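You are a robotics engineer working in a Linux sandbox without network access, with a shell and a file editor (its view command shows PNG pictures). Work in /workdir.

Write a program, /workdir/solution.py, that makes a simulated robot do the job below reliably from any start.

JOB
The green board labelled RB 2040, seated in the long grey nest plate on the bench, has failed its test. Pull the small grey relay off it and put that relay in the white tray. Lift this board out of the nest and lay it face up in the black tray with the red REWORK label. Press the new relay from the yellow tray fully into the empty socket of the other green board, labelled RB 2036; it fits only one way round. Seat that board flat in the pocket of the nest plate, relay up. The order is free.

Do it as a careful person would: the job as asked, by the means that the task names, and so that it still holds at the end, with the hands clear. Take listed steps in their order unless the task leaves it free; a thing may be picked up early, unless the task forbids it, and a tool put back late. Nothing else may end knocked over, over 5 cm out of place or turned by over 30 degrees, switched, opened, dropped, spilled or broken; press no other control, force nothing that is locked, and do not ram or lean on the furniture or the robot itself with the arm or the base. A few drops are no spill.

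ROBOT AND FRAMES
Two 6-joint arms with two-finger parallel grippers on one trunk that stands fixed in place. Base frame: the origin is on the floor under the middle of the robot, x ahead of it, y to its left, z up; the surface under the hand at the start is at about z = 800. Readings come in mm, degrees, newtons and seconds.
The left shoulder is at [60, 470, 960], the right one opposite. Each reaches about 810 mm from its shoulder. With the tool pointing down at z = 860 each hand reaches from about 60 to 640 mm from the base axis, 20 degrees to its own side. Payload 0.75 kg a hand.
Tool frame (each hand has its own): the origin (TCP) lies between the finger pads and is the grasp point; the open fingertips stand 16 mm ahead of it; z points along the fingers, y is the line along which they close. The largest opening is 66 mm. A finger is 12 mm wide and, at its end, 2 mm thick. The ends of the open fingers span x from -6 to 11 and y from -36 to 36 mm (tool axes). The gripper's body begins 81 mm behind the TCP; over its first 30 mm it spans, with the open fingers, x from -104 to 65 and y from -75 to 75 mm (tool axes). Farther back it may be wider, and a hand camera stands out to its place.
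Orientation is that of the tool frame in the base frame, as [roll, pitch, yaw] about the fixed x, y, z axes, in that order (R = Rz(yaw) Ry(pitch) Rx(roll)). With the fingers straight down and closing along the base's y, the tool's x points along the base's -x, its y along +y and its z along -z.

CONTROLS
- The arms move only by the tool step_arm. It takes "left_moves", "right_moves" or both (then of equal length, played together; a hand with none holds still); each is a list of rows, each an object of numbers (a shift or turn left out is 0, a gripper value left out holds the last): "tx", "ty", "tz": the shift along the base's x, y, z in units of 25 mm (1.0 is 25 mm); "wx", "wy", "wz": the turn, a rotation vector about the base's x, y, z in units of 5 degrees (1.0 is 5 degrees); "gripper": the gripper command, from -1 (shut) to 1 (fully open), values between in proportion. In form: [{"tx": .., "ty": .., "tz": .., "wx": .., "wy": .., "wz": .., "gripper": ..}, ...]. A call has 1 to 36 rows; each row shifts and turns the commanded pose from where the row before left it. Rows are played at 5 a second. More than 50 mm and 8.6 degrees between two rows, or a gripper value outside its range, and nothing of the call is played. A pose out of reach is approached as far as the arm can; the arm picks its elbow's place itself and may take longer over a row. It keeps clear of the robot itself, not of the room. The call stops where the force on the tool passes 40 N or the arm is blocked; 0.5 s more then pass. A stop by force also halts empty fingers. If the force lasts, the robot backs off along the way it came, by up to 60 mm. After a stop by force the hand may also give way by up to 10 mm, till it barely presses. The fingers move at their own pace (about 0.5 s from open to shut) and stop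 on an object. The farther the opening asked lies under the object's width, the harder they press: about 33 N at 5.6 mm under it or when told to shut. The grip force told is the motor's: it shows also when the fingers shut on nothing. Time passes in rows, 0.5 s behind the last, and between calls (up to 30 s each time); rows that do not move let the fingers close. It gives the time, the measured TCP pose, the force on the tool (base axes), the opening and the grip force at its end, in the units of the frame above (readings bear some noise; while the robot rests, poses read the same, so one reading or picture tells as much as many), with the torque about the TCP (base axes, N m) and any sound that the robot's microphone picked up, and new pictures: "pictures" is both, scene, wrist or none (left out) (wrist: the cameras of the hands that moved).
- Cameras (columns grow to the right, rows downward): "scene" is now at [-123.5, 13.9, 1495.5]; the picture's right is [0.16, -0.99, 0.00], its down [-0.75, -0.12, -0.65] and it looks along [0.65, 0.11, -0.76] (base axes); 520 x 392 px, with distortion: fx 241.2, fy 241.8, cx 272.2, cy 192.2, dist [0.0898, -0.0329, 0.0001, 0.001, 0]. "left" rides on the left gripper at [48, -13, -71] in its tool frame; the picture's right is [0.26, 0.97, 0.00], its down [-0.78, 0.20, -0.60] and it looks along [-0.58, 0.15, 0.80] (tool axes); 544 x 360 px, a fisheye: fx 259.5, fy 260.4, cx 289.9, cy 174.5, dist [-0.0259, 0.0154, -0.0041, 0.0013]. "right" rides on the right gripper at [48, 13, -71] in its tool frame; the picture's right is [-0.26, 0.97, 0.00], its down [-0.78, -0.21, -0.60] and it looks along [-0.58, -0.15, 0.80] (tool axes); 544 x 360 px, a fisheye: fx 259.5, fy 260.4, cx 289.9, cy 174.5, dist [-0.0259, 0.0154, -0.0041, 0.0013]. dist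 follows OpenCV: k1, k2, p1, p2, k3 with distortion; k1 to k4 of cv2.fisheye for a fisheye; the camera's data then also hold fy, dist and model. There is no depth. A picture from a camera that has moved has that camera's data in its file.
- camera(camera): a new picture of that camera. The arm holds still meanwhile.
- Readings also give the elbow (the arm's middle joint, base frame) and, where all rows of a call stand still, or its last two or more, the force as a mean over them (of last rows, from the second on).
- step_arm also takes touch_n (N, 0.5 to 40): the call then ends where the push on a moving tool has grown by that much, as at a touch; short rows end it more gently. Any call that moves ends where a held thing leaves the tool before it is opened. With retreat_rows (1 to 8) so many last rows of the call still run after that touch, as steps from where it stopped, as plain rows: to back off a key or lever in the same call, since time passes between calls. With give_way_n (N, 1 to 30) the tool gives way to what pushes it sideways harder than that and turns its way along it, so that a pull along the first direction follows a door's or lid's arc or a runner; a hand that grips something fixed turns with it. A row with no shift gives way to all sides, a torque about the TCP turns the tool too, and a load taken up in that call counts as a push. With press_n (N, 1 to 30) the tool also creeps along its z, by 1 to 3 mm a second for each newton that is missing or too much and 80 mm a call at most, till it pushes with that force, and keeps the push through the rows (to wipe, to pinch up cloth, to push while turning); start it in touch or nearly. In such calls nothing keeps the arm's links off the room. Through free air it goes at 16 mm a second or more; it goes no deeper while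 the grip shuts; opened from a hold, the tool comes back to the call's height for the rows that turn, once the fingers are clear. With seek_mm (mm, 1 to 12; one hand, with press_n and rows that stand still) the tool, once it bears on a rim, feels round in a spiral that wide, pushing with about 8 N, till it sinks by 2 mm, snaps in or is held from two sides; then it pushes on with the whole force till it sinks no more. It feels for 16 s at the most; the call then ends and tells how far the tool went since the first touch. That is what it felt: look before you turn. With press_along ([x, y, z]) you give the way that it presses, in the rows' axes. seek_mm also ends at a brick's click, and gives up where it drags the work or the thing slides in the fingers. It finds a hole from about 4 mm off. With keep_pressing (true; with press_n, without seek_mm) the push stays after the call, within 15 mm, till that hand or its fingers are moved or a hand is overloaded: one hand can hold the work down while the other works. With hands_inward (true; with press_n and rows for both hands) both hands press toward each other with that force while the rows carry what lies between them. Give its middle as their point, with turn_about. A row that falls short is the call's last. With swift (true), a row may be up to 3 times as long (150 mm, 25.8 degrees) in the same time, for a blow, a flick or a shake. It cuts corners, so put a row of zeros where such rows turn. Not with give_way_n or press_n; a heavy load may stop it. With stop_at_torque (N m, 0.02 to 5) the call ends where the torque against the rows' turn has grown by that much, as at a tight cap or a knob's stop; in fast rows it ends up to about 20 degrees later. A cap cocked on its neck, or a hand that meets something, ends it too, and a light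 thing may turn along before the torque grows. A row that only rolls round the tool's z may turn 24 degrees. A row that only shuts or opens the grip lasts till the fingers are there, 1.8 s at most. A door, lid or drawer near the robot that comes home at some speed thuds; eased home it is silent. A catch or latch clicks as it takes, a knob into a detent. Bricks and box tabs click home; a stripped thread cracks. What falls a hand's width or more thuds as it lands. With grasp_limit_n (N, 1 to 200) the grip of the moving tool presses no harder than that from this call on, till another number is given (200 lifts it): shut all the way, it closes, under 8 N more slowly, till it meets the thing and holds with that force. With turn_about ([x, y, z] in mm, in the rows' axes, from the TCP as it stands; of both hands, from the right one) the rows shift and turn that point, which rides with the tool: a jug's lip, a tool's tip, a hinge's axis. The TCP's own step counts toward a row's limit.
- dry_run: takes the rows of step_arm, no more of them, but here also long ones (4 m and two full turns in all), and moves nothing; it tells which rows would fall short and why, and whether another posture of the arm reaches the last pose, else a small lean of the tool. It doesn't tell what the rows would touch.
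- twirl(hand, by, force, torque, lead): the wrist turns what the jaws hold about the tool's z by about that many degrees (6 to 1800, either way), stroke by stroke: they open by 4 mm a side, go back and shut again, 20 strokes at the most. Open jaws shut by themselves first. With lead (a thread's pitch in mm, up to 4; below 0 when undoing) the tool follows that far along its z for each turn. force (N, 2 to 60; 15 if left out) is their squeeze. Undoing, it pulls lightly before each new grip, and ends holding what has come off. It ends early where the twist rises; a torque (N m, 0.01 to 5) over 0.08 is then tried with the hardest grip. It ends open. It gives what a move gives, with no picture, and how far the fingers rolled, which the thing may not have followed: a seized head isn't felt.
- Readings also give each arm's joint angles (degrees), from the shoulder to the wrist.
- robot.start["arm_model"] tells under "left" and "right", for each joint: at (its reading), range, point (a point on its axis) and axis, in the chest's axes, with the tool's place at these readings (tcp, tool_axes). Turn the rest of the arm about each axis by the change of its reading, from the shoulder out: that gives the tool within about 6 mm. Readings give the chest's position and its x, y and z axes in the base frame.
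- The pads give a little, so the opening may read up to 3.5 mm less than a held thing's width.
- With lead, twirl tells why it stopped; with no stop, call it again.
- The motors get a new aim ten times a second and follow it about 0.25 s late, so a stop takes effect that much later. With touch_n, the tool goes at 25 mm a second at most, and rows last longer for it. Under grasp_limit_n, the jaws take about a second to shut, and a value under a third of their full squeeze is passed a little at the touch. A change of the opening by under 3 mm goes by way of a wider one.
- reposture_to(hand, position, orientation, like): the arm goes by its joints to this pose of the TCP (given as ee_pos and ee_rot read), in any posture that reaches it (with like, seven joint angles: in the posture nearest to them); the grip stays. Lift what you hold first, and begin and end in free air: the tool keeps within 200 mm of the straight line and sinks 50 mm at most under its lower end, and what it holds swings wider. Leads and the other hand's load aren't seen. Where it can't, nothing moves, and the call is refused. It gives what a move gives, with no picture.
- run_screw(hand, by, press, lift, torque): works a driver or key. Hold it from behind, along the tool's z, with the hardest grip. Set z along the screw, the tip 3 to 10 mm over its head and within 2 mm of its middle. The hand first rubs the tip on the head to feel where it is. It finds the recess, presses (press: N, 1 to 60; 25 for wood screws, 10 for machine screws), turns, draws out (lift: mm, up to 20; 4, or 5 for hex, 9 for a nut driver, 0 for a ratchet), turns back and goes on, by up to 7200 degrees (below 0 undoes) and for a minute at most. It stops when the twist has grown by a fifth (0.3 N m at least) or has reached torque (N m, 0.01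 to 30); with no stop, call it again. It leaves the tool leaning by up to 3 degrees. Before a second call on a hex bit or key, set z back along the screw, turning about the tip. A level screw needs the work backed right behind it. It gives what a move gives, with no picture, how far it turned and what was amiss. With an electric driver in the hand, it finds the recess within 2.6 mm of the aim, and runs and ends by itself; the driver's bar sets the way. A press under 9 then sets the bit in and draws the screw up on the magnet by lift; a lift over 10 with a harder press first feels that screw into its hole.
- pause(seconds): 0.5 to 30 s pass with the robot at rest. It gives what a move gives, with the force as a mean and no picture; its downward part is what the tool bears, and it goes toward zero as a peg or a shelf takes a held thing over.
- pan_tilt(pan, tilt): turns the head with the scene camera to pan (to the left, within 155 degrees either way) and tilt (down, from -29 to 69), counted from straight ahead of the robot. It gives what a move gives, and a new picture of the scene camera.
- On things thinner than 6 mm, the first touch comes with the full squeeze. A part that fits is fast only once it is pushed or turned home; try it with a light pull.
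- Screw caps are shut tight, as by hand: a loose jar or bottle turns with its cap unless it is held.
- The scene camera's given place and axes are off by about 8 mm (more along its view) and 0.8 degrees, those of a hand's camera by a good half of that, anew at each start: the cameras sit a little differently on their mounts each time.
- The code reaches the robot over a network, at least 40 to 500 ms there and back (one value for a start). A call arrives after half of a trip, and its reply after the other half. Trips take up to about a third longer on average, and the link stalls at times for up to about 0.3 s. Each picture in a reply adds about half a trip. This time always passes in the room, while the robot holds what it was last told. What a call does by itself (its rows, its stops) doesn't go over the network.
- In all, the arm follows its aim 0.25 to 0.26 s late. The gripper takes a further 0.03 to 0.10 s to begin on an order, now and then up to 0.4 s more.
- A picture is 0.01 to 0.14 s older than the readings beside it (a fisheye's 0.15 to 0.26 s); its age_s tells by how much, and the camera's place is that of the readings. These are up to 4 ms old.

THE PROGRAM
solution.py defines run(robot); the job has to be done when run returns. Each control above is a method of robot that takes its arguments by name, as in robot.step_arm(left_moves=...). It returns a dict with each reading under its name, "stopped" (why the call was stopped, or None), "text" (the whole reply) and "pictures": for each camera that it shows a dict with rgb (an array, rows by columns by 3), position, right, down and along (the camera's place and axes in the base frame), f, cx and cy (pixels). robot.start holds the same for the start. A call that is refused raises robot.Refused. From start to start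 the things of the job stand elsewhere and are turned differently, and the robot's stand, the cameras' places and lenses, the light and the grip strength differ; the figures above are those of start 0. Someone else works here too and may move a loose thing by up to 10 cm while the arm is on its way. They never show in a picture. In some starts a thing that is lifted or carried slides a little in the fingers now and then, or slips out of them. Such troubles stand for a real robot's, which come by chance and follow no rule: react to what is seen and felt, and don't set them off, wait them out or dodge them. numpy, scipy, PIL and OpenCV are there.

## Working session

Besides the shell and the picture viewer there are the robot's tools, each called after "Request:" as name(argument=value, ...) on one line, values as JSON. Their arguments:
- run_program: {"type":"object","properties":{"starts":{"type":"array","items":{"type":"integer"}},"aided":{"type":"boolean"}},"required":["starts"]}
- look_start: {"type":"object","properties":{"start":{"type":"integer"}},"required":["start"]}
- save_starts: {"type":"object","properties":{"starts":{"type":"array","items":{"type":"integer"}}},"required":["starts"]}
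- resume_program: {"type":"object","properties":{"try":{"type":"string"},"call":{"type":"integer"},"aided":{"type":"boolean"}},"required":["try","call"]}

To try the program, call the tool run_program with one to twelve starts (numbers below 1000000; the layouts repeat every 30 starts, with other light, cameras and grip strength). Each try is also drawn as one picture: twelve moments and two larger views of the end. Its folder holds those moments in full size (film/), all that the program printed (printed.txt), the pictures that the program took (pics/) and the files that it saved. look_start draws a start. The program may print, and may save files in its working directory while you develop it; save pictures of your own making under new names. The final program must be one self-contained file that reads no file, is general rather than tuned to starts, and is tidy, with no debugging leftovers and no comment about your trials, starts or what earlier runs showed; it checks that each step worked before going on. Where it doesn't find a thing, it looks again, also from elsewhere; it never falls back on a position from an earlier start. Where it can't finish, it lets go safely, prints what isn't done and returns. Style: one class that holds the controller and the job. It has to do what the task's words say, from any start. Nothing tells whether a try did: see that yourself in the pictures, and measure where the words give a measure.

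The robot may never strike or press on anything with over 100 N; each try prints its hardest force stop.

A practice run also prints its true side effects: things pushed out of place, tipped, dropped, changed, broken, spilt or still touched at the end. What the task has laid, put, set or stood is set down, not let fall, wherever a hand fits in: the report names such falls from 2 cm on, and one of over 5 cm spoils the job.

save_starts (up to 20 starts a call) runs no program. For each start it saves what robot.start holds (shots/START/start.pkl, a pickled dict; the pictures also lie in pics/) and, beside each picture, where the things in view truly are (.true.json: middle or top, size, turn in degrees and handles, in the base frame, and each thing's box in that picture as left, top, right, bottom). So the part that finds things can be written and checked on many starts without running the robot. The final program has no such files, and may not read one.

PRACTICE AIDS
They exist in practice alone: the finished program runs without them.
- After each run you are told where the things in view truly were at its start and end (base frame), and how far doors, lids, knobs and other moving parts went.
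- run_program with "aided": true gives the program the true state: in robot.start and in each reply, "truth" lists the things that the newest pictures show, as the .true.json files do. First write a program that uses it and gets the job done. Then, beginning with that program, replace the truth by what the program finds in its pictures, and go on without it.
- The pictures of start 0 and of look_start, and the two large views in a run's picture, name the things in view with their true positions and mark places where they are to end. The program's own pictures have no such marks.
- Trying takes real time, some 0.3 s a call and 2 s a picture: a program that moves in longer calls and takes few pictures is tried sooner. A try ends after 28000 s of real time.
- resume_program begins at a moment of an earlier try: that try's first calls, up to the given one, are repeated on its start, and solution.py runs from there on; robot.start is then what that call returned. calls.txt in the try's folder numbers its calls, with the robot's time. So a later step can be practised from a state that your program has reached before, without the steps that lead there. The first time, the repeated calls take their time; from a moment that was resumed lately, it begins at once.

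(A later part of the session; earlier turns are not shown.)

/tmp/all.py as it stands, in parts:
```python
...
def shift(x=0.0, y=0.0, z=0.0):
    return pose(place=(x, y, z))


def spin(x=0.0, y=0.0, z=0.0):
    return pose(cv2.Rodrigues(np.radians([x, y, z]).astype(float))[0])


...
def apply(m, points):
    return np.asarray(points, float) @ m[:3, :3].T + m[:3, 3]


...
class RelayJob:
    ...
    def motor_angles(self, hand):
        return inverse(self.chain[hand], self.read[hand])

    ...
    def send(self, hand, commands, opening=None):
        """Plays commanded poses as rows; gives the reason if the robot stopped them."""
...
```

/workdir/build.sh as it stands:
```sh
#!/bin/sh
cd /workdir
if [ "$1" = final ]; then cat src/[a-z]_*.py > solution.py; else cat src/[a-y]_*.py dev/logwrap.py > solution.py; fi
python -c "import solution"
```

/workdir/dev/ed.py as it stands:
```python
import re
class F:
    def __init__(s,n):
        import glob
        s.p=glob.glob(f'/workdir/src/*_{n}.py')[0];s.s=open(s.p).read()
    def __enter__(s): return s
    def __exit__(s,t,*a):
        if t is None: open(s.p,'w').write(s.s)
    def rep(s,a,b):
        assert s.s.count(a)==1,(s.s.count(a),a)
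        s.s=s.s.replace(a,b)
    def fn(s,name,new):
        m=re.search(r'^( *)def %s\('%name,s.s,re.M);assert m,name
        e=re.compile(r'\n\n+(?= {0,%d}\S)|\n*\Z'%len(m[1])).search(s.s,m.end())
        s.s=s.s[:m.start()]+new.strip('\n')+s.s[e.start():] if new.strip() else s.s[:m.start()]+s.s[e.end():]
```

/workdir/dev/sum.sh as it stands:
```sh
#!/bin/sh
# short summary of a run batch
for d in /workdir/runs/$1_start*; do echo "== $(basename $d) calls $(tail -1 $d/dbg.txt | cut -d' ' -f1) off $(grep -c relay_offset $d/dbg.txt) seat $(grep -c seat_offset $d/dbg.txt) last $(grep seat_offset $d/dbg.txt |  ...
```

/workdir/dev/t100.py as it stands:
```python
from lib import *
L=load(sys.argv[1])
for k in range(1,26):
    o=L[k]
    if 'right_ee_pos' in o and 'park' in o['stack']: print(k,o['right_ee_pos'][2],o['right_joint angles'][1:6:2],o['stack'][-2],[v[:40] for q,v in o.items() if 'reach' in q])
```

```bash
cd /workdir && cat runs/042_start100/dbg.txt | cut -c1-150
```

```text
 fix 982:4.9 981:5.0* 983:11.4* 1002:12.1* 1028:28.5 
flip 1015:28.9 1016:15.9* 1025:11.2 1028:11.2* 1028:11.5 1027:11.4* 978:24.5 
flip 988:25.1 1013:14.1* 1020:11.4 1023:11.4* 1023:11.2 1011:11.6 959:22.3 
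flip 1002:13.9 1003:13.9* 1014:11.4* 1038:11.4* 1038:12.3 1029:11.2* 977:25.4 
 fix 977:25.6 986:15.6* 994:11.4* 1007:11.4* 1029:27.1 
flip 1018:28.3 1017:15.5* 1025:11.1 1029:11.2* 1029:11.4 1025:11.4* 972:25.3 
flip 993:23.3 1016:14.4* 1019:11.2* 1038:11.3* 1039:11.7 1033:11.3* 981:25.4 
flip 994:23.9 1016:15.0* 1021:11.2* 1036:11.2* 1036:11.4 1027:11.4* 980:24.1 
 fix 968:26.3 983:15.0* 981:11.8* 1003:12.4* 1026:28.0 
flip 1017:29.1 1017:14.7* 1016:13.0* 1038:11.5* 1040:11.8 1027:13.1* 977:26.3 
flip 996:23.6 1014:15.0* 1018:14.6 1019:14.6* 1014:12.6 1016:11.8* 969:25.1 
flip 993:22.4 1013:14.9* 1021:11.2 1023:11.2* 1024:12.9 1014:12.5* 964:26.0 
 fix 963:26.4 984:17.6* 992:11.5* 1010:11.9* 1031:28.5 
flip 1015:29.1 1015:18.7* 1024:11.6 1024:11.7* 1023:11.2 1015:11.2* 961:24.3 
flip 999:19.1 1018:13.6* 1018:12.1* 1035:17.7* 1029:18.3 1020:16.3 972:25.2 
flip 991:22.9 1014:17.2* 1021:13.5 1021:13.5* 1023:12.6 1023:12.6* 974:26.7 
 fix 972:27.6 987:16.2* 992:11.8* 1008:11.7* 1030:26.9 
flip 1018:29.2 1018:15.8* 1017:11.5* 1031:11.4* 1031:11.7 1021:11.3* 970:23.5 
flip 996:19.9 1015:13.8* 1017:11.1* 1040:11.2* 1039:11.3 1025:13.7* 975:26.8 
flip 994:23.9 1015:16.0* 1019:12.3* 1038:11.5* 1039:15.0 1031:14.3* 981:26.5 
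 fix 978:27.3 986:16.1* 986:11.9* 1006:11.4* 1028:26.2 
flip 1019:27.9 1018:14.7* 1013:11.2* 1030:11.6* 1030:11.5 1030:11.4* 982:25.5 
flip 989:25.6 1012:12.0* 1020:12.6 1020:12.5* 1026:12.9 1025:12.9* 973:25.7 
flip 993:23.7 1015:15.4* 1014:16.1* 1046:11.7 1046:11.8* 1045:11.3 1001:22.9 
 fix 983:24.5 984:14.8* 983:11.6* 1002:11.4* 1023:26.4 
flip 1012:28.8 1018:15.5* 1021:11.4* 1038:11.2* 1038:11.4 1027:11.6* 975:25.9 
flip 997:22.3 1016:13.6* 1023:11.8 1024:11.8* 1025:14.8 1019:12.0* 967:24.7 
flip 1001:20.2 1015:15.5* 1017:11.3* 1037:11.4* 1037:11.2 1032:11.3* 980:25.5 
 fix 973:26.8 984:18.0* 990:11.4* 1012:11.8* 1034:28.8 
flip 1018:29.1 1017:17.3* 1020:13.1* 1034:13.3* 1034:14.6 1024:15.0* 973:24.8 
flip 996:23.0 1017:14.0* 1014:11.9* 1024:12.1* 1024:11.3 1023:11.2* 970:23.9 
flip 997:22.9 1014:14.6* 1012:13.0* 1028:16.2* 1029:15.7 1018:15.9* 970:25.6 
```

```bash
cd /workdir/dev && cat > e40.py <<'EOF'
from ed import *
with F('ctrl') as f:
    f.fn('bend_elbow','''
    def bend_elbow(self, hand):
        """Draws a stretched arm straight and eases it in again, as its elbow may have sagged to the wrong side."""
        for down, out in (50, 2), (0, 15), (-35, 2), (-35, 2), (-25, -8):
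            waist, shoulder, elbow = self.motor_angles(hand)[:3]
            stroke = apply(spin(z=waist) @ spin(y=shoulder + elbow / 2), (down, 0, out))
            self.send(hand, [shift(*stroke * row / 12) @ self.command[hand] for row in range(1, 13)])
''')
EOF
python e40.py && cd .. && ./build.sh && awk 'length>120' src/*.py; cp -r src old/src_043
```

```text
(no output)
```

Request:
run_program(starts=[100,201,202,203,207,208,209,210,211,212,213,214], aided=true)

```text
start 100: the program ran to its end; ended at 613 s after 197 calls; force stops 0; side effects: none; picture: runs/043_start100/film.png
truly, at the start (base frame, mm): relay board middle [500.0, 129.0, 816.0], turned 90.0 degrees; plug-in relay middle [496.0, 147.0, 820.0], turned 90.0 degrees; weighing tray middle [296.0, 128.0, 817.0], turned 170.0 degrees; rework tray top [330.0, -91.0, 804.0], turned 90.0 degrees; empty-socket board middle [263.0, 380.0, 806.0], turned -89.0 degrees; grey nest pocket top [500.0, 129.0, 809.0], turned 90.0 degrees; rework tray middle [330.0, -91.0, 811.0], turned 90.0 degrees; nest plate middle [500.0, 99.0, 812.0], turned 90.0 degrees; relay tray middle [430.0, 409.0, 809.0], turned 90.0 degrees; plug-in relay middle [445.0, 384.0, 810.0], turned 90.0 degrees; start button middle [555.0, 547.0, 860.0], slid to -0.0 (shut 0.0, open 4.0); emergency stop button middle [620.0, 555.0, 878.0], slid to 0.0 (shut 0.0, open 8.0); mode dial middle [580.0, 680.0, 864.0], turned to 0.0 degrees (shut 0.0, open 120.0)
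truly, at the end (base frame, mm): relay board middle [326.0, -70.0, 810.0], turned -90.0 degrees; plug-in relay middle [290.0, 121.0, 810.0], turned -99.0 degrees; weighing tray middle [296.0, 128.0, 817.0], turned 170.0 degrees; rework tray top [330.0, -91.0, 804.0], turned 90.0 degrees; empty-socket board middle [501.0, 129.0, 816.0], turned 90.0 degrees; grey nest pocket top [500.0, 129.0, 809.0], turned 90.0 degrees; relay tray middle [430.0, 409.0, 809.0], turned 90.0 degrees; lid valve lever middle [552.0, -445.0, 896.0], turned to -25.0 degrees (shut -25.0, open 25.0); start button middle [555.0, 547.0, 860.0], slid to -0.0 (shut 0.0, open 4.0); reset button middle [555.0, 605.0, 860.0], slid to -0.0 (shut 0.0, open 4.0); emergency stop button middle [620.0, 555.0, 878.0], slid to 0.0 (shut 0.0, open 8.0); rework tray middle [330.0, -91.0, 811.0], turned 90.0 degrees; tool drawer middle [408.0, -410.0, 617.0], slid to 0.0 (shut 0.0, open 380.0); mode dial middle [580.0, 680.0, 864.0], turned to 0.0 degrees (shut 0.0, open 120.0); plug-in relay middle [497.0, 147.0, 820.0], turned 89.0 degrees
truly, parts that move: start button slides from 0 (shut) to 4 (open) mm: -0 at the start, -0 to -0 on the way, -0 at the end; emergency stop button slides from 0 (shut) to 8 (open) mm: 0 at the start, 0 to 0 on the way, 0 at the end; mode dial turns from 0 (shut) to 120 (open) degrees: 0 at the start, 0 to 0 on the way, 0 at the end; lid valve lever turns from -25 (shut) to 25 (open) degrees: -25 at the start, -25 to -25 on the way, -25 at the end; tool drawer slides from 0 (shut) to 380 (open) mm: 0 at the start, 0 to 0 on the way, 0 at the end; reset button slides from 0 (shut) to 4 (open) mm: -0 at the start, -0 to -0 on the way, -0 at the end; acrylic lid turns from 0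 (shut) to 80 (open) degrees: -0 at the start, -0 to -0 on the way, -0 at the end; outer clamp bar turns from 0 (shut) to 88 (open) degrees: 0 at the start, 0 to 0 on the way, 0 at the end
Done: putting the old relay in the white tray
Done: laying board RB 2040 in the black tray
Done: pressing the new relay into board RB 2036
Done: seating board RB 2036 in the nest

start 201: the program ran to its end; ended at 505 s after 166 calls; force stops 0; side effects: none; picture: runs/043_start201/film.png
truly, at the start (base frame, mm): relay board middle [500.0, 30.0, 816.0], turned 90.0 degrees; plug-in relay middle [496.0, 48.0, 820.0], turned 90.0 degrees; weighing tray middle [320.0, 30.0, 817.0], turned 90.0 degrees; rework tray top [330.0, -190.0, 804.0], turned 90.0 degrees; empty-socket board middle [285.0, 279.0, 806.0], turned -37.0 degrees; grey nest pocket top [500.0, 30.0, 809.0], turned 90.0 degrees; rework tray middle [330.0, -190.0, 811.0], turned 90.0 degrees; plug-in relay middle [445.0, 285.0, 810.0], turned 90.0 degrees; relay tray middle [430.0, 310.0, 809.0], turned 90.0 degrees; nest plate middle [500.0, 0.0, 812.0], turned 90.0 degrees; start button middle [555.0, 447.0, 860.0], slid to -0.0 (shut 0.0, open 4.0); reset button middle [555.0, 505.0, 860.0], slid to -0.0 (shut 0.0, open 4.0); emergency stop button middle [620.0, 455.0, 878.0], slid to 0.0 (shut 0.0, open 8.0)
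truly, at the end (base frame, mm): relay board middle [323.0, -172.0, 810.0], turned 90.0 degrees; plug-in relay middle [315.0, 42.0, 810.0], turned 90.0 degrees; weighing tray middle [320.0, 30.0, 817.0], turned 90.0 degrees; rework tray top [330.0, -190.0, 804.0], turned 90.0 degrees; empty-socket board middle [500.0, 29.0, 816.0], turned 90.0 degrees; grey nest pocket top [500.0, 30.0, 809.0], turned 90.0 degrees; relay tray middle [430.0, 310.0, 809.0], turned 90.0 degrees; lid valve lever middle [552.0, -545.0, 896.0], turned to -25.0 degrees (shut -25.0, open 25.0); start button middle [555.0, 447.0, 860.0], slid to -0.0 (shut 0.0, open 4.0); reset button middle [555.0, 505.0, 860.0], slid to -0.0 (shut 0.0, open 4.0); rework tray middle [330.0, -190.0, 811.0], turned 90.0 degrees; mode dial middle [580.0, 580.0, 864.0], turned to 0.0 degrees (shut 0.0, open 120.0); emergency stop button middle [620.0, 455.0, 878.0], slid to 0.0 (shut 0.0, open 8.0); tester power switch middle [580.0, 648.0, 864.0], turned to 60.0 degrees (shut 0.0, open 60.0); tool drawer middle [408.0, -510.0, 617.0], slid to 0.0 (shut 0.0, open 380.0)
truly, parts that move: start button slides from 0 (shut) to 4 (open) mm: -0 at the start, -0 to -0 on the way, -0 at the end; reset button slides from 0 (shut) to 4 (open) mm: -0 at the start, -0 to -0 on the way, -0 at the end; emergency stop button slides from 0 (shut) to 8 (open) mm: 0 at the start, 0 to 0 on the way, 0 at the end; mode dial turns from 0 (shut) to 120 (open) degrees: 0 at the start, 0 to 0 on the way, 0 at the end; tester power switch turns from 0 (shut) to 60 (open) degrees: 60 at the start, 60 to 60 on the way, 60 at the end; lid valve lever turns from -25 (shut) to 25 (open) degrees: -25 at the start, -25 to -25 on the way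, -25 at the end; tool drawer slides from 0 (shut) to 380 (open) mm: 0 at the start, 0 to 0 on the way, 0 at the end; acrylic lid turns from 0 (shut) to 80 (open) degrees: -0 at the start, -0 to -0 on the way, -0 at the end
Done: putting the old relay in the white tray
Done: laying board RB 2040 in the black tray
Done: pressing the new relay into board RB 2036
Done: seating board RB 2036 in the nest

start 202: the program ran to its end; ended at 1183 s after 433 calls; force stops 0; side effects: none; picture: runs/043_start202/film.png
truly, at the start (base frame, mm): relay board middle [500.0, 28.0, 816.0], turned 90.0 degrees; plug-in relay middle [496.0, 46.0, 820.0], turned 90.0 degrees; weighing tray middle [320.0, 28.0, 817.0], turned 90.0 degrees; rework tray top [330.0, -192.0, 804.0], turned 90.0 degrees; empty-socket board middle [281.0, 294.0, 806.0], turned -29.0 degrees; grey nest pocket top [500.0, 28.0, 809.0], turned 90.0 degrees; rework tray middle [330.0, -192.0, 811.0], turned 90.0 degrees; nest plate middle [500.0, -2.0, 812.0], turned 90.0 degrees; plug-in relay middle [445.0, 283.0, 810.0], turned 90.0 degrees; relay tray middle [430.0, 308.0, 809.0], turned 90.0 degrees; start button middle [555.0, 447.0, 860.0], slid to -0.0 (shut 0.0, open 4.0)
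truly, at the end (base frame, mm): relay board middle [329.0, -174.0, 810.0], turned 90.0 degrees; plug-in relay middle [326.0, 62.0, 810.0], turned 90.0 degrees; weighing tray middle [307.0, 75.0, 817.0], turned 90.0 degrees; rework tray top [330.0, -192.0, 804.0], turned 90.0 degrees; empty-socket board middle [501.0, 26.0, 816.0], turned 90.0 degrees; grey nest pocket top [500.0, 27.0, 809.0], turned 90.0 degrees; relay tray middle [430.0, 308.0, 809.0], turned 90.0 degrees; lid valve lever middle [552.0, -545.0, 896.0], turned to -25.0 degrees (shut -25.0, open 25.0); rework tray middle [330.0, -192.0, 811.0], turned 90.0 degrees; start button middle [555.0, 447.0, 860.0], slid to -0.0 (shut 0.0, open 4.0); reset button middle [555.0, 505.0, 860.0], slid to -0.0 (shut 0.0, open 4.0); mode dial middle [580.0, 580.0, 864.0], turned to 0.0 degrees (shut 0.0, open 120.0); emergency stop button middle [620.0, 455.0, 878.0], slid to 0.0 (shut 0.0, open 8.0); tester power switch middle [580.0, 648.0, 864.0], turned to 60.0 degrees (shut 0.0, open 60.0); tool drawer middle [408.0, -510.0, 617.0], slid to 0.0 (shut 0.0, open 380.0)
truly, parts that move: start button slides from 0 (shut) to 4 (open) mm: -0 at the start, -0 to -0 on the way, -0 at the end; reset button slides from 0 (shut) to 4 (open) mm: -0 at the start, -0 to -0 on the way, -0 at the end; mode dial turns from 0 (shut) to 120 (open) degrees: 0 at the start, 0 to 0 on the way, 0 at the end; emergency stop button slides from 0 (shut) to 8 (open) mm: 0 at the start, 0 to 0 on the way, 0 at the end; tester power switch turns from 0 (shut) to 60 (open) degrees: 60 at the start, 60 to 60 on the way, 60 at the end; lid valve lever turns from -25 (shut) to 25 (open) degrees: -25 at the start, -25 to -25 on the way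, -25 at the end; tool drawer slides from 0 (shut) to 380 (open) mm: 0 at the start, 0 to 0 on the way, 0 at the end; acrylic lid turns from 0 (shut) to 80 (open) degrees: -0 at the start, -0 to -0 on the way, -0 at the end
Trouble: nest is not to be seen near [514.  27.]
Trouble: nest is not to be seen near [514.  27.]
Trouble: the new board does not lie flat in the nest
Trouble: the new board does not lie flat in the nest
Trouble: the new board does not lie flat in the nest
Trouble: the new board does not lie flat in the nest
Trouble: the new board does not lie flat in the nest
Trouble: the new board does not lie flat in the nest
Done: putting the old relay in the white tray
Done: laying board RB 2040 in the black tray
Done: pressing the new relay into board RB 2036
Not done: seating board RB 2036 in the nest

start 203: the program ran to its end; ended at 563 s after 187 calls; force stops 0; side effects: none; picture: runs/043_start203/film.png
truly, at the start (base frame, mm): relay board middle [500.0, 15.0, 816.0], turned 90.0 degrees; plug-in relay middle [496.0, 33.0, 820.0], turned 90.0 degrees; weighing tray middle [320.0, 15.0, 817.0], turned 90.0 degrees; rework tray top [379.0, -337.0, 804.0], turned 172.0 degrees; empty-socket board middle [280.0, 181.0, 806.0], turned -64.0 degrees; grey nest pocket top [500.0, 15.0, 809.0], turned 90.0 degrees; rework tray middle [379.0, -337.0, 811.0], turned 172.0 degrees; nest plate middle [500.0, -15.0, 812.0], turned 90.0 degrees; plug-in relay middle [445.0, 270.0, 810.0], turned 90.0 degrees; relay tray middle [430.0, 295.0, 809.0], turned 90.0 degrees; start button middle [555.0, 447.0, 860.0], slid to -0.0 (shut 0.0, open 4.0)
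truly, at the end (base frame, mm): relay board middle [368.0, -347.0, 810.0], turned 173.0 degrees; plug-in relay middle [312.0, -44.0, 810.0], turned 90.0 degrees; weighing tray middle [319.0, -50.0, 817.0], turned 91.0 degrees; rework tray top [379.0, -337.0, 804.0], turned 172.0 degrees; empty-socket board middle [501.0, 13.0, 816.0], turned 90.0 degrees; grey nest pocket top [500.0, 14.0, 809.0], turned 90.0 degrees; rework tray middle [379.0, -337.0, 811.0], turned 172.0 degrees; relay tray middle [430.0, 295.0, 809.0], turned 90.0 degrees; start button middle [555.0, 447.0, 860.0], slid to -0.0 (shut 0.0, open 4.0); lid valve lever middle [552.0, -545.0, 896.0], turned to -25.0 degrees (shut -25.0, open 25.0); reset button middle [555.0, 505.0, 860.0], slid to -0.0 (shut 0.0, open 4.0); mode dial middle [580.0, 580.0, 864.0], turned to 0.0 degrees (shut 0.0, open 120.0); emergency stop button middle [620.0, 455.0, 878.0], slid to 0.0 (shut 0.0, open 8.0); tester power switch middle [580.0, 648.0, 864.0], turned to 60.0 degrees (shut 0.0, open 60.0); tool drawer middle [408.0, -510.0, 617.0], slid to 0.0 (shut 0.0, open 380.0)
truly, parts that move: start button slides from 0 (shut) to 4 (open) mm: -0 at the start, -0 to -0 on the way, -0 at the end; reset button slides from 0 (shut) to 4 (open) mm: -0 at the start, -0 to -0 on the way, -0 at the end; mode dial turns from 0 (shut) to 120 (open) degrees: 0 at the start, 0 to 0 on the way, 0 at the end; emergency stop button slides from 0 (shut) to 8 (open) mm: 0 at the start, 0 to 0 on the way, 0 at the end; tester power switch turns from 0 (shut) to 60 (open) degrees: 60 at the start, 60 to 60 on the way, 60 at the end; lid valve lever turns from -25 (shut) to 25 (open) degrees: -25 at the start, -25 to -25 on the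 way, -25 at the end; tool drawer slides from 0 (shut) to 380 (open) mm: 0 at the start, 0 to 0 on the way, 0 at the end; acrylic lid turns from 0 (shut) to 80 (open) degrees: -0 at the start, -0 to -0 on the way, -0 at the end
Done: putting the old relay in the white tray
Done: laying board RB 2040 in the black tray
Done: pressing the new relay into board RB 2036
Done: seating board RB 2036 in the nest

start 207: the program ran to its end; ended at 549 s after 203 calls; force stops 0; side effects: none; picture: runs/043_start207/film.png
truly, at the start (base frame, mm): relay board middle [500.0, -99.0, 816.0], turned 90.0 degrees; plug-in relay middle [496.0, -81.0, 820.0], turned 90.0 degrees; weighing tray middle [320.0, -99.0, 817.0], turned 90.0 degrees; rework tray top [296.0, -383.0, 804.0], turned 86.0 degrees; empty-socket board middle [270.0, 161.0, 806.0], turned -113.0 degrees; grey nest pocket top [500.0, -99.0, 809.0], turned 90.0 degrees; plug-in relay middle [445.0, 156.0, 810.0], turned 90.0 degrees; relay tray middle [430.0, 181.0, 809.0], turned 90.0 degrees; nest plate middle [500.0, -129.0, 812.0], turned 90.0 degrees; rework tray middle [296.0, -383.0, 811.0], turned 86.0 degrees; lid valve lever middle [552.0, -445.0, 896.0], turned to -25.0 degrees (shut -25.0, open 25.0)
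truly, at the end (base frame, mm): relay board middle [294.0, -336.0, 810.0], turned 88.0 degrees; plug-in relay middle [322.0, -103.0, 810.0], turned -165.0 degrees; weighing tray middle [320.0, -99.0, 817.0], turned 90.0 degrees; rework tray top [296.0, -383.0, 804.0], turned 86.0 degrees; empty-socket board middle [501.0, -99.0, 816.0], turned 90.0 degrees; grey nest pocket top [500.0, -99.0, 809.0], turned 90.0 degrees; rework tray middle [296.0, -383.0, 811.0], turned 86.0 degrees; lid valve lever middle [552.0, -445.0, 896.0], turned to -25.0 degrees (shut -25.0, open 25.0); start button middle [555.0, 547.0, 860.0], slid to -0.0 (shut 0.0, open 4.0); reset button middle [555.0, 605.0, 860.0], slid to -0.0 (shut 0.0, open 4.0); relay tray middle [430.0, 181.0, 809.0], turned 90.0 degrees; emergency stop button middle [620.0, 555.0, 878.0], slid to 0.0 (shut 0.0, open 8.0); tool drawer middle [408.0, -410.0, 617.0], slid to 0.0 (shut 0.0, open 380.0); mode dial middle [580.0, 680.0, 864.0], turned to 0.0 degrees (shut 0.0, open 120.0)
truly, parts that move: lid valve lever turns from -25 (shut) to 25 (open) degrees: -25 at the start, -25 to -25 on the way, -25 at the end; emergency stop button slides from 0 (shut) to 8 (open) mm: 0 at the start, 0 to 0 on the way, 0 at the end; tool drawer slides from 0 (shut) to 380 (open) mm: 0 at the start, 0 to 0 on the way, 0 at the end; start button slides from 0 (shut) to 4 (open) mm: -0 at the start, -0 to -0 on the way, -0 at the end; reset button slides from 0 (shut) to 4 (open) mm: -0 at the start, -0 to -0 on the way, -0 at the end; mode dial turns from 0 (shut) to 120 (open) degrees: 0 at the start, 0 to 0 on the way, 0 at the end; acrylic lid turns from 0 (shut) to 80 (open) degrees: -0 at the start, -0 to -0 on the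 way, -0 at the end; inner clamp bar turns from 0 (shut) to 88 (open) degrees: 0 at the start, 0 to 0 on the way, 0 at the end
Done: putting the old relay in the white tray
Done: laying board RB 2040 in the black tray
Done: pressing the new relay into board RB 2036
Done: seating board RB 2036 in the nest

start 208: the program ran to its end; ended at 570 s after 198 calls; force stops 0; side effects: none; picture: runs/043_start208/film.png
truly, at the start (base frame, mm): relay board middle [550.0, -75.0, 816.0], turned 90.0 degrees; plug-in relay middle [546.0, -57.0, 820.0], turned 90.0 degrees; weighing tray middle [348.0, -73.0, 817.0], turned -178.0 degrees; rework tray top [359.0, -322.0, 804.0], turned 92.0 degrees; empty-socket board middle [321.0, 98.0, 806.0], turned -18.0 degrees; grey nest pocket top [550.0, -75.0, 809.0], turned 90.0 degrees; rework tray middle [359.0, -322.0, 811.0], turned 92.0 degrees; plug-in relay middle [495.0, 180.0, 810.0], turned 90.0 degrees; relay tray middle [480.0, 205.0, 809.0], turned 90.0 degrees; nest plate middle [550.0, -105.0, 812.0], turned 90.0 degrees; lid valve lever middle [602.0, -445.0, 896.0], turned to -25.0 degrees (shut -25.0, open 25.0)
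truly, at the end (base frame, mm): relay board middle [359.0, -273.0, 810.0], turned 92.0 degrees; plug-in relay middle [354.0, -56.0, 810.0], turned 94.0 degrees; weighing tray middle [348.0, -72.0, 817.0], turned -178.0 degrees; rework tray top [359.0, -322.0, 804.0], turned 92.0 degrees; empty-socket board middle [551.0, -73.0, 816.0], turned 90.0 degrees; grey nest pocket top [550.0, -74.0, 809.0], turned 90.0 degrees; rework tray middle [359.0, -322.0, 811.0], turned 92.0 degrees; lid valve lever middle [602.0, -445.0, 896.0], turned to -25.0 degrees (shut -25.0, open 25.0); start button middle [605.0, 547.0, 860.0], slid to -0.0 (shut 0.0, open 4.0); relay tray middle [480.0, 205.0, 809.0], turned 90.0 degrees; reset button middle [605.0, 605.0, 860.0], slid to -0.0 (shut 0.0, open 4.0); tool drawer middle [458.0, -410.0, 617.0], slid to 0.0 (shut 0.0, open 380.0)
truly, parts that move: lid valve lever turns from -25 (shut) to 25 (open) degrees: -25 at the start, -25 to -25 on the way, -25 at the end; start button slides from 0 (shut) to 4 (open) mm: -0 at the start, -0 to -0 on the way, -0 at the end; reset button slides from 0 (shut) to 4 (open) mm: -0 at the start, -0 to -0 on the way, -0 at the end; tool drawer slides from 0 (shut) to 380 (open) mm: 0 at the start, 0 to 0 on the way, 0 at the end; acrylic lid turns from 0 (shut) to 80 (open) degrees: -0 at the start, -0 to -0 on the way, -0 at the end; inner clamp bar turns from 0 (shut) to 88 (open) degrees: 0 at the start, 0 to 0 on the way, 0 at the end; inner toggle clamp turns from 0 (shut) to 58 (open) degrees: -0 at the start, -0 to -0 on the way, -0 at the end; outer clamp bar turns from 0 (shut) to 88 (open) degrees: 0 at the start, 0 to 0 on the way, 0 at the end
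Done: putting the old relay in the white tray
Done: laying board RB 2040 in the black tray
Done: pressing the new relay into board RB 2036
Done: seating board RB 2036 in the nest

start 209: the program ran to its end; ended at 520 s after 187 calls; force stops 0; side effects: none; picture: runs/043_start209/film.png
truly, at the start (base frame, mm): relay board middle [541.0, 10.0, 816.0], turned 90.0 degrees; plug-in relay middle [537.0, 28.0, 820.0], turned 90.0 degrees; weighing tray middle [361.0, 10.0, 817.0], turned 90.0 degrees; rework tray top [371.0, -210.0, 804.0], turned 90.0 degrees; empty-socket board middle [290.0, 205.0, 806.0], turned 98.0 degrees; grey nest pocket top [541.0, 10.0, 809.0], turned 90.0 degrees; rework tray middle [371.0, -210.0, 811.0], turned 90.0 degrees; nest plate middle [541.0, -20.0, 812.0], turned 90.0 degrees; plug-in relay middle [486.0, 265.0, 810.0], turned 90.0 degrees; relay tray middle [471.0, 290.0, 809.0], turned 90.0 degrees
truly, at the end (base frame, mm): relay board middle [362.0, -194.0, 810.0], turned 88.0 degrees; plug-in relay middle [359.0, 0.0, 810.0], turned 88.0 degrees; weighing tray middle [361.0, 10.0, 817.0], turned 90.0 degrees; rework tray top [371.0, -210.0, 804.0], turned 90.0 degrees; empty-socket board middle [541.0, 8.0, 816.0], turned 90.0 degrees; grey nest pocket top [541.0, 10.0, 809.0], turned 90.0 degrees; lid valve lever middle [552.0, -495.0, 896.0], turned to -25.0 degrees (shut -25.0, open 25.0); rework tray middle [371.0, -210.0, 811.0], turned 90.0 degrees; relay tray middle [471.0, 290.0, 809.0], turned 90.0 degrees; start button middle [555.0, 497.0, 860.0], slid to -0.0 (shut 0.0, open 4.0); reset button middle [555.0, 555.0, 860.0], slid to -0.0 (shut 0.0, open 4.0); emergency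 stop button middle [620.0, 505.0, 878.0], slid to 0.0 (shut 0.0, open 8.0); mode dial middle [580.0, 630.0, 864.0], turned to 0.0 degrees (shut 0.0, open 120.0); tool drawer middle [408.0, -460.0, 617.0], slid to 0.0 (shut 0.0, open 380.0); tester power switch middle [580.0, 698.0, 864.0], turned to 60.0 degrees (shut 0.0, open 60.0)
truly, parts that move: start button slides from 0 (shut) to 4 (open) mm: -0 at the start, -0 to -0 on the way, -0 at the end; reset button slides from 0 (shut) to 4 (open) mm: -0 at the start, -0 to -0 on the way, -0 at the end; emergency stop button slides from 0 (shut) to 8 (open) mm: 0 at the start, 0 to 0 on the way, 0 at the end; mode dial turns from 0 (shut) to 120 (open) degrees: 0 at the start, 0 to 0 on the way, 0 at the end; tester power switch turns from 0 (shut) to 60 (open) degrees: 60 at the start, 60 to 60 on the way, 60 at the end; lid valve lever turns from -25 (shut) to 25 (open) degrees: -25 at the start, -25 to -25 on the way, -25 at the end; tool drawer slides from 0 (shut) to 380 (open) mm: 0 at the start, 0 to 0 on the way, 0 at the end; acrylic lid turns from 0 (shut) to 80 (open) degrees: -0 at the start, -0 to -0 on the way, -0 at the end
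Done: putting the old relay in the white tray
Done: laying board RB 2040 in the black tray
Done: pressing the new relay into board RB 2036
Done: seating board RB 2036 in the nest

start 210: the program ran to its end; ended at 658 s after 233 calls; force stops 0; side effects: none; picture: runs/043_start210/film.png
truly, at the start (base frame, mm): relay board middle [500.0, 112.0, 816.0], turned 90.0 degrees; plug-in relay middle [496.0, 130.0, 820.0], turned 90.0 degrees; weighing tray middle [301.0, 156.0, 817.0], turned -101.0 degrees; rework tray top [297.0, -110.0, 804.0], turned -88.0 degrees; empty-socket board middle [289.0, 305.0, 806.0], turned 90.0 degrees; grey nest pocket top [500.0, 112.0, 809.0], turned 90.0 degrees; rework tray middle [297.0, -110.0, 811.0], turned -88.0 degrees; plug-in relay middle [445.0, 367.0, 810.0], turned 90.0 degrees; relay tray middle [430.0, 392.0, 809.0], turned 90.0 degrees; nest plate middle [500.0, 82.0, 812.0], turned 90.0 degrees; start button middle [555.0, 547.0, 860.0], slid to -0.0 (shut 0.0, open 4.0); emergency stop button middle [620.0, 555.0, 878.0], slid to 0.0 (shut 0.0, open 8.0); reset button middle [555.0, 605.0, 860.0], slid to -0.0 (shut 0.0, open 4.0)
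truly, at the end (base frame, mm): relay board middle [279.0, -85.0, 810.0], turned -82.0 degrees; plug-in relay middle [298.0, 155.0, 810.0], turned -99.0 degrees; weighing tray middle [301.0, 156.0, 817.0], turned -101.0 degrees; rework tray top [297.0, -110.0, 804.0], turned -88.0 degrees; empty-socket board middle [501.0, 111.0, 816.0], turned 90.0 degrees; grey nest pocket top [499.0, 112.0, 809.0], turned 90.0 degrees; relay tray middle [430.0, 392.0, 809.0], turned 90.0 degrees; lid valve lever middle [552.0, -445.0, 896.0], turned to -25.0 degrees (shut -25.0, open 25.0); start button middle [555.0, 547.0, 860.0], slid to -0.0 (shut 0.0, open 4.0); reset button middle [555.0, 605.0, 860.0], slid to -0.0 (shut 0.0, open 4.0); emergency stop button middle [620.0, 555.0, 878.0], slid to 0.0 (shut 0.0, open 8.0); rework tray middle [297.0, -110.0, 811.0], turned -88.0 degrees; mode dial middle [580.0, 680.0, 864.0], turned to 0.0 degrees (shut 0.0, open 120.0); tool drawer middle [408.0, -410.0, 617.0], slid to 0.0 (shut 0.0, open 380.0); plug-in relay middle [496.0, 129.0, 820.0], turned 90.0 degrees
truly, parts that move: start button slides from 0 (shut) to 4 (open) mm: -0 at the start, -0 to -0 on the way, -0 at the end; emergency stop button slides from 0 (shut) to 8 (open) mm: 0 at the start, 0 to 0 on the way, 0 at the end; reset button slides from 0 (shut) to 4 (open) mm: -0 at the start, -0 to -0 on the way, -0 at the end; mode dial turns from 0 (shut) to 120 (open) degrees: 0 at the start, 0 to 0 on the way, 0 at the end; tool drawer slides from 0 (shut) to 380 (open) mm: 0 at the start, 0 to 0 on the way, 0 at the end; lid valve lever turns from -25 (shut) to 25 (open) degrees: -25 at the start, -25 to -25 on the way, -25 at the end; acrylic lid turns from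 0 (shut) to 80 (open) degrees: -0 at the start, -0 to -0 on the way, -0 at the end; outer clamp bar turns from 0 (shut) to 88 (open) degrees: 0 at the start, 0 to 0 on the way, 0 at the end
Trouble: board RB 2040 slipped out of the left hand
Trouble: board RB 2040 slipped out of the right hand
Trouble: board RB 2040 slipped out of the right hand
Done: putting the old relay in the white tray
Done: laying board RB 2040 in the black tray
Done: pressing the new relay into board RB 2036
Done: seating board RB 2036 in the nest

start 211: the program ran to its end; ended at 456 s after 166 calls; force stops 0; side effects: none; picture: runs/043_start211/film.png
truly, at the start (base frame, mm): relay board middle [548.0, 60.0, 816.0], turned 90.0 degrees; plug-in relay middle [544.0, 78.0, 820.0], turned 90.0 degrees; weighing tray middle [362.0, 81.0, 817.0], turned 95.0 degrees; rework tray top [352.0, -192.0, 804.0], turned 84.0 degrees; empty-socket board middle [341.0, 270.0, 806.0], turned 53.0 degrees; grey nest pocket top [548.0, 60.0, 809.0], turned 90.0 degrees; rework tray middle [352.0, -192.0, 811.0], turned 84.0 degrees; nest plate middle [548.0, 30.0, 812.0], turned 90.0 degrees; plug-in relay middle [493.0, 315.0, 810.0], turned 90.0 degrees; relay tray middle [478.0, 340.0, 809.0], turned 90.0 degrees; lid valve lever middle [552.0, -445.0, 896.0], turned to -25.0 degrees (shut -25.0, open 25.0); start button middle [555.0, 547.0, 860.0], slid to -0.0 (shut 0.0, open 4.0)
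truly, at the end (base frame, mm): relay board middle [355.0, -145.0, 810.0], turned 85.0 degrees; plug-in relay middle [363.0, 72.0, 810.0], turned 96.0 degrees; weighing tray middle [362.0, 81.0, 817.0], turned 95.0 degrees; rework tray top [352.0, -192.0, 804.0], turned 84.0 degrees; empty-socket board middle [548.0, 59.0, 816.0], turned 90.0 degrees; grey nest pocket top [548.0, 60.0, 809.0], turned 90.0 degrees; lid valve lever middle [552.0, -445.0, 896.0], turned to -25.0 degrees (shut -25.0, open 25.0); relay tray middle [478.0, 340.0, 809.0], turned 90.0 degrees; rework tray middle [352.0, -192.0, 811.0], turned 84.0 degrees; start button middle [555.0, 547.0, 860.0], slid to -0.0 (shut 0.0, open 4.0); reset button middle [555.0, 605.0, 860.0], slid to -0.0 (shut 0.0, open 4.0); emergency stop button middle [620.0, 555.0, 878.0], slid to 0.0 (shut 0.0, open 8.0); mode dial middle [580.0, 680.0, 864.0], turned to 0.0 degrees (shut 0.0, open 120.0); tool drawer middle [408.0, -410.0, 617.0], slid to 0.0 (shut 0.0, open 380.0)
truly, parts that move: lid valve lever turns from -25 (shut) to 25 (open) degrees: -25 at the start, -25 to -25 on the way, -25 at the end; start button slides from 0 (shut) to 4 (open) mm: -0 at the start, -0 to -0 on the way, -0 at the end; reset button slides from 0 (shut) to 4 (open) mm: -0 at the start, -0 to -0 on the way, -0 at the end; emergency stop button slides from 0 (shut) to 8 (open) mm: 0 at the start, 0 to 0 on the way, 0 at the end; mode dial turns from 0 (shut) to 120 (open) degrees: 0 at the start, 0 to 0 on the way, 0 at the end; tool drawer slides from 0 (shut) to 380 (open) mm: 0 at the start, 0 to 0 on the way, 0 at the end; acrylic lid turns from 0 (shut) to 80 (open) degrees: -0 at the start, -0 to -0 on the way, -0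 at the end; outer clamp bar turns from 0 (shut) to 88 (open) degrees: 0 at the start, 0 to 0 on the way, 0 at the end
Done: putting the old relay in the white tray
Done: laying board RB 2040 in the black tray
Done: pressing the new relay into board RB 2036
Done: seating board RB 2036 in the nest

start 212: the program ran to its end; ended at 517 s after 182 calls; force stops 0; side effects: none; picture: runs/043_start212/film.png
truly, at the start (base frame, mm): relay board middle [550.0, 181.0, 816.0], turned 90.0 degrees; plug-in relay middle [546.0, 199.0, 820.0], turned 90.0 degrees; weighing tray middle [370.0, 181.0, 817.0], turned 90.0 degrees; rework tray top [380.0, -39.0, 804.0], turned 90.0 degrees; empty-socket board middle [315.0, 413.0, 806.0], turned -101.0 degrees; grey nest pocket top [550.0, 181.0, 809.0], turned 90.0 degrees; rework tray middle [380.0, -39.0, 811.0], turned 90.0 degrees; plug-in relay middle [495.0, 436.0, 810.0], turned 90.0 degrees; relay tray middle [480.0, 461.0, 809.0], turned 90.0 degrees; nest plate middle [550.0, 151.0, 812.0], turned 90.0 degrees; start button middle [605.0, 547.0, 860.0], slid to -0.0 (shut 0.0, open 4.0)
truly, at the end (base frame, mm): relay board middle [361.0, -2.0, 810.0], turned 91.0 degrees; plug-in relay middle [326.0, 206.0, 810.0], turned 84.0 degrees; weighing tray middle [341.0, 224.0, 817.0], turned 85.0 degrees; rework tray top [379.0, -39.0, 804.0], turned 90.0 degrees; empty-socket board middle [550.0, 182.0, 816.0], turned 90.0 degrees; grey nest pocket top [549.0, 181.0, 809.0], turned 90.0 degrees; relay tray middle [480.0, 461.0, 809.0], turned 90.0 degrees; lid valve lever middle [602.0, -445.0, 896.0], turned to -25.0 degrees (shut -25.0, open 25.0); start button middle [605.0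, 547.0, 860.0], slid to -0.0 (shut 0.0, open 4.0); reset button middle [605.0, 605.0, 860.0], slid to -0.0 (shut 0.0, open 4.0); plug-in relay middle [546.0, 199.0, 820.0], turned 90.0 degrees; tool drawer middle [458.0, -410.0, 617.0], slid to 0.0 (shut 0.0, open 380.0)
truly, parts that move: start button slides from 0 (shut) to 4 (open) mm: -0 at the start, -0 to -0 on the way, -0 at the end; lid valve lever turns from -25 (shut) to 25 (open) degrees: -25 at the start, -25 to -25 on the way, -25 at the end; reset button slides from 0 (shut) to 4 (open) mm: -0 at the start, -0 to -0 on the way, -0 at the end; acrylic lid turns from 0 (shut) to 80 (open) degrees: -0 at the start, -0 to -0 on the way, -0 at the end; outer clamp bar turns from 0 (shut) to 88 (open) degrees: 0 at the start, 0 to 0 on the way, 0 at the end; outer toggle clamp turns from 0 (shut) to 58 (open) degrees: -0 at the start, -0 to -0 on the way, -0 at the end; emergency stop button slides from 0 (shut) to 8 (open) mm: 0 at the start, 0 to 0 on the way, 0 at the end; grey nest probes slides from 0 (shut) to 2 (open) mm: -0 at the start, -0 to -0 on the way, -0 at the end
Done: putting the old relay in the white tray
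Done: laying board RB 2040 in the black tray
Done: pressing the new relay into board RB 2036
Done: seating board RB 2036 in the nest

start 213: the program ran to its end; ended at 484 s after 169 calls; force stops 0; side effects: none; picture: runs/043_start213/film.png
truly, at the start (base frame, mm): relay board middle [500.0, 18.0, 816.0], turned 90.0 degrees; plug-in relay middle [496.0, 36.0, 820.0], turned 90.0 degrees; weighing tray middle [320.0, 18.0, 817.0], turned 90.0 degrees; rework tray top [330.0, -202.0, 804.0], turned 90.0 degrees; empty-socket board middle [305.0, 180.0, 806.0], turned -113.0 degrees; grey nest pocket top [500.0, 18.0, 809.0], turned 90.0 degrees; rework tray middle [330.0, -202.0, 811.0], turned 90.0 degrees; nest plate middle [500.0, -12.0, 812.0], turned 90.0 degrees; plug-in relay middle [445.0, 273.0, 810.0], turned 90.0 degrees; relay tray middle [430.0, 298.0, 809.0], turned 90.0 degrees
truly, at the end (base frame, mm): relay board middle [327.0, -183.0, 810.0], turned 89.0 degrees; plug-in relay middle [318.0, 25.0, 810.0], turned 90.0 degrees; weighing tray middle [320.0, 18.0, 817.0], turned 90.0 degrees; rework tray top [330.0, -202.0, 804.0], turned 90.0 degrees; empty-socket board middle [500.0, 17.0, 816.0], turned 90.0 degrees; grey nest pocket top [500.0, 18.0, 809.0], turned 90.0 degrees; relay tray middle [430.0, 298.0, 809.0], turned 90.0 degrees; rework tray middle [330.0, -202.0, 811.0], turned 90.0 degrees; lid valve lever middle [552.0, -545.0, 896.0], turned to -25.0 degrees (shut -25.0, open 25.0); mode dial middle [580.0, 580.0, 864.0], turned to 0.0 degrees (shut 0.0, open 120.0); emergency stop button middle [620.0, 455.0, 878.0], slid to 0.0 (shut 0.0, open 8.0); tester power switch middle [580.0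, 648.0, 864.0], turned to 60.0 degrees (shut 0.0, open 60.0); tool drawer middle [408.0, -510.0, 617.0], slid to 0.0 (shut 0.0, open 380.0)
truly, parts that move: reset button slides from 0 (shut) to 4 (open) mm: -0 at the start, -0 to -0 on the way, -0 at the end; mode dial turns from 0 (shut) to 120 (open) degrees: 0 at the start, 0 to 0 on the way, 0 at the end; emergency stop button slides from 0 (shut) to 8 (open) mm: 0 at the start, 0 to 0 on the way, 0 at the end; tester power switch turns from 0 (shut) to 60 (open) degrees: 60 at the start, 60 to 60 on the way, 60 at the end; lid valve lever turns from -25 (shut) to 25 (open) degrees: -25 at the start, -25 to -25 on the way, -25 at the end; tool drawer slides from 0 (shut) to 380 (open) mm: 0 at the start, 0 to 0 on the way, 0 at the end; start button slides from 0 (shut) to 4 (open) mm: -0 at the start, -0 to -0 on the way, -0 at the end; acrylic lid turns from 0 (shut) to 80 (open) degrees: -0 at the start, -0 to -0 on the way, -0 at the end
Done: putting the old relay in the white tray
Done: laying board RB 2040 in the black tray
Done: pressing the new relay into board RB 2036
Done: seating board RB 2036 in the nest

start 214: the program ran to its end; ended at 442 s after 162 calls; force stops 0; side effects: none; picture: runs/043_start214/film.png
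truly, at the start (base frame, mm): relay board middle [500.0, 193.0, 816.0], turned 90.0 degrees; plug-in relay middle [496.0, 211.0, 820.0], turned 90.0 degrees; weighing tray middle [294.0, 241.0, 817.0], turned -126.0 degrees; rework tray top [330.0, -27.0, 804.0], turned 90.0 degrees; empty-socket board middle [290.0, 445.0, 806.0], turned 7.0 degrees; grey nest pocket top [500.0, 193.0, 809.0], turned 90.0 degrees; lid valve lever middle [552.0, -495.0, 896.0], turned to -25.0 degrees (shut -25.0, open 25.0); plug-in relay middle [445.0, 448.0, 810.0], turned 90.0 degrees; relay tray middle [430.0, 473.0, 809.0], turned 90.0 degrees; start button middle [555.0, 497.0, 860.0], slid to -0.0 (shut 0.0, open 4.0); nest plate middle [500.0, 163.0, 812.0], turned 90.0 degrees; reset button middle [555.0, 555.0, 860.0], slid to -0.0 (shut 0.0, open 4.0); emergency stop button middle [620.0, 505.0, 878.0], slid to 0.0 (shut 0.0, open 8.0); tool drawer middle [408.0, -460.0, 617.0], slid to 0.0 (shut 0.0, open 380.0); rework tray middle [330.0, -27.0, 811.0], turned 90.0 degrees
truly, at the end (base frame, mm): relay board middle [323.0, 0.0, 810.0], turned -88.0 degrees; plug-in relay middle [313.0, 240.0, 810.0], turned -95.0 degrees; weighing tray middle [294.0, 241.0, 817.0], turned -126.0 degrees; rework tray top [330.0, -27.0, 804.0], turned 90.0 degrees; empty-socket board middle [499.0, 192.0, 816.0], turned 90.0 degrees; grey nest pocket top [500.0, 193.0, 809.0], turned 90.0 degrees; relay tray middle [430.0, 473.0, 809.0], turned 90.0 degrees; lid valve lever middle [552.0, -495.0, 896.0], turned to -25.0 degrees (shut -25.0, open 25.0); plug-in relay middle [495.0, 210.0, 820.0], turned 91.0 degrees; emergency stop button middle [620.0, 505.0, 878.0], slid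 to 0.0 (shut 0.0, open 8.0); mode dial middle [580.0, 630.0, 864.0], turned to 0.0 degrees (shut 0.0, open 120.0); tool drawer middle [408.0, -460.0, 617.0], slid to 0.0 (shut 0.0, open 380.0); nest plate middle [500.0, 163.0, 812.0], turned 90.0 degrees; tester power switch middle [580.0, 698.0, 864.0], turned to 60.0 degrees (shut 0.0, open 60.0)
truly, parts that move: lid valve lever turns from -25 (shut) to 25 (open) degrees: -25 at the start, -25 to -25 on the way, -25 at the end; start button slides from 0 (shut) to 4 (open) mm: -0 at the start, -0 to -0 on the way, -0 at the end; reset button slides from 0 (shut) to 4 (open) mm: -0 at the start, -0 to -0 on the way, -0 at the end; emergency stop button slides from 0 (shut) to 8 (open) mm: 0 at the start, 0 to 0 on the way, 0 at the end; tool drawer slides from 0 (shut) to 380 (open) mm: 0 at the start, 0 to 0 on the way, 0 at the end; mode dial turns from 0 (shut) to 120 (open) degrees: 0 at the start, 0 to 0 on the way, 0 at the end; tester power switch turns from 0 (shut) to 60 (open) degrees: 60 at the start, 60 to 60 on the way, 60 at the end; outer clamp bar turns from 0 (shut) to 88 (open) degrees: 0 at the start, 0 to 0 on the way, 0 at the end
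Done: putting the old relay in the white tray
Done: laying board RB 2040 in the black tray
Done: pressing the new relay into board RB 2036
Done: seating board RB 2036 in the nest
```

```bash
cd /workdir/dev && ./sum.sh 043 150 6 | grep -v "out of reach"; python t100.py 043_start100 | cut -c1-60
```

```text
== 043_start100 calls 197 off 4 seat 6 last  (-0.1,-1.5,-0.5 y0.2 t0.4) 
== 043_start201 calls 166 off 4 seat 6 last  (-1.0,-0.1,0.1 y0.3 t0.3) 
== 043_start202 calls 433 off 4 seat 52 last  (-2.3,-0.6,0.4 y-0.2 t0.0) 
145 TROUBLE seat_new_board nest is not to be seen near [514.  27.]
167 TROUBLE seat_new_board nest is not to be seen near [514.  27.]
216 TROUBLE seat_new_board the new board does not lie flat in the nest
257 TROUBLE seat_new_board the new board does not lie flat in the nest
297 TROUBLE seat_new_board the new board does not lie flat in the nest
341 TROUBLE seat_new_board the new board does not lie flat in the nest
== 043_start203 calls 187 off 4 seat 7 last  (-1.0,-0.8,0.2 y0.2 t0.3) 
== 043_start207 calls 203 off 4 seat 6 last  (0.1,-1.2,0.1 y-0.0 t0.6) 
== 043_start208 calls 198 off 4 seat 6 last  (1.2,-0.7,-0.0 y-0.0 t0.3) 
== 043_start209 calls 187 off 4 seat 6 last  (-1.0,0.1,0.2 y-0.0 t0.2) 
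== 043_start210 calls 233 off 4 seat 6 last  (-1.1,-1.0,0.2 y0.0 t0.3) 
23 STOP stopped in row 11 (left hand): the held thing left the tool; the commanded pose is now the measured one ['take_over', 'carry', 'move', 'follow
23 TROUBLE move board RB 2040 slipped out of the left hand
69 STOP stopped in row 29 (right hand): the held thing left the tool; the commanded pose is now the measured one ['take_over', 'carry', 'move', 'follo
69 TROUBLE move board RB 2040 slipped out of the right hand
160 STOP stopped in row 13 (right hand): the held thing left the tool; the commanded pose is now the measured one ['take_over', 'carry', 'move', 'foll
160 TROUBLE move board RB 2040 slipped out of the right hand
== 043_start211 calls 166 off 5 seat 8 last  (-0.9,-0.1,-0.6 y-0.1 t0.2) 
== 043_start212 calls 182 off 4 seat 7 last  (0.2,-0.4,0.1 y0.2 t0.1) 
== 043_start213 calls 169 off 4 seat 6 last  (-0.8,0.3,-0.2 y-0.1 t0.1) 
== 043_start214 calls 162 off 4 seat 6 last  (-1.2,1.2,-0.2 y0.0 t0.1) 
1 1001.1 [56.4, 9.2, 117.1] follow []
2 969.5 [58.3, 11.9, 111.5] bend_elbow []
3 969.3 [58.3, 11.8, 111.4] bend_elbow ['row 6 (row 6: the a
4 972.3 [58.0, 11.9, 112.9] bend_elbow ['row 9 (row 9: the a
5 988.9 [55.6, 13.3, 114.2] bend_elbow ['row 8 (row 8: the a
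6 1013.5 [45.6, 27.7, 109.6] bend_elbow []
7 1032.3 [-31.9, 124.6, 86.7] follow []
8 1021.4 [-31.8, 126.7, 84.2] park []
18 1018.0 [-31.5, 127.1, 83.9] follow []
19 1018.0 [-31.5, 127.1, 83.9] follow []
```

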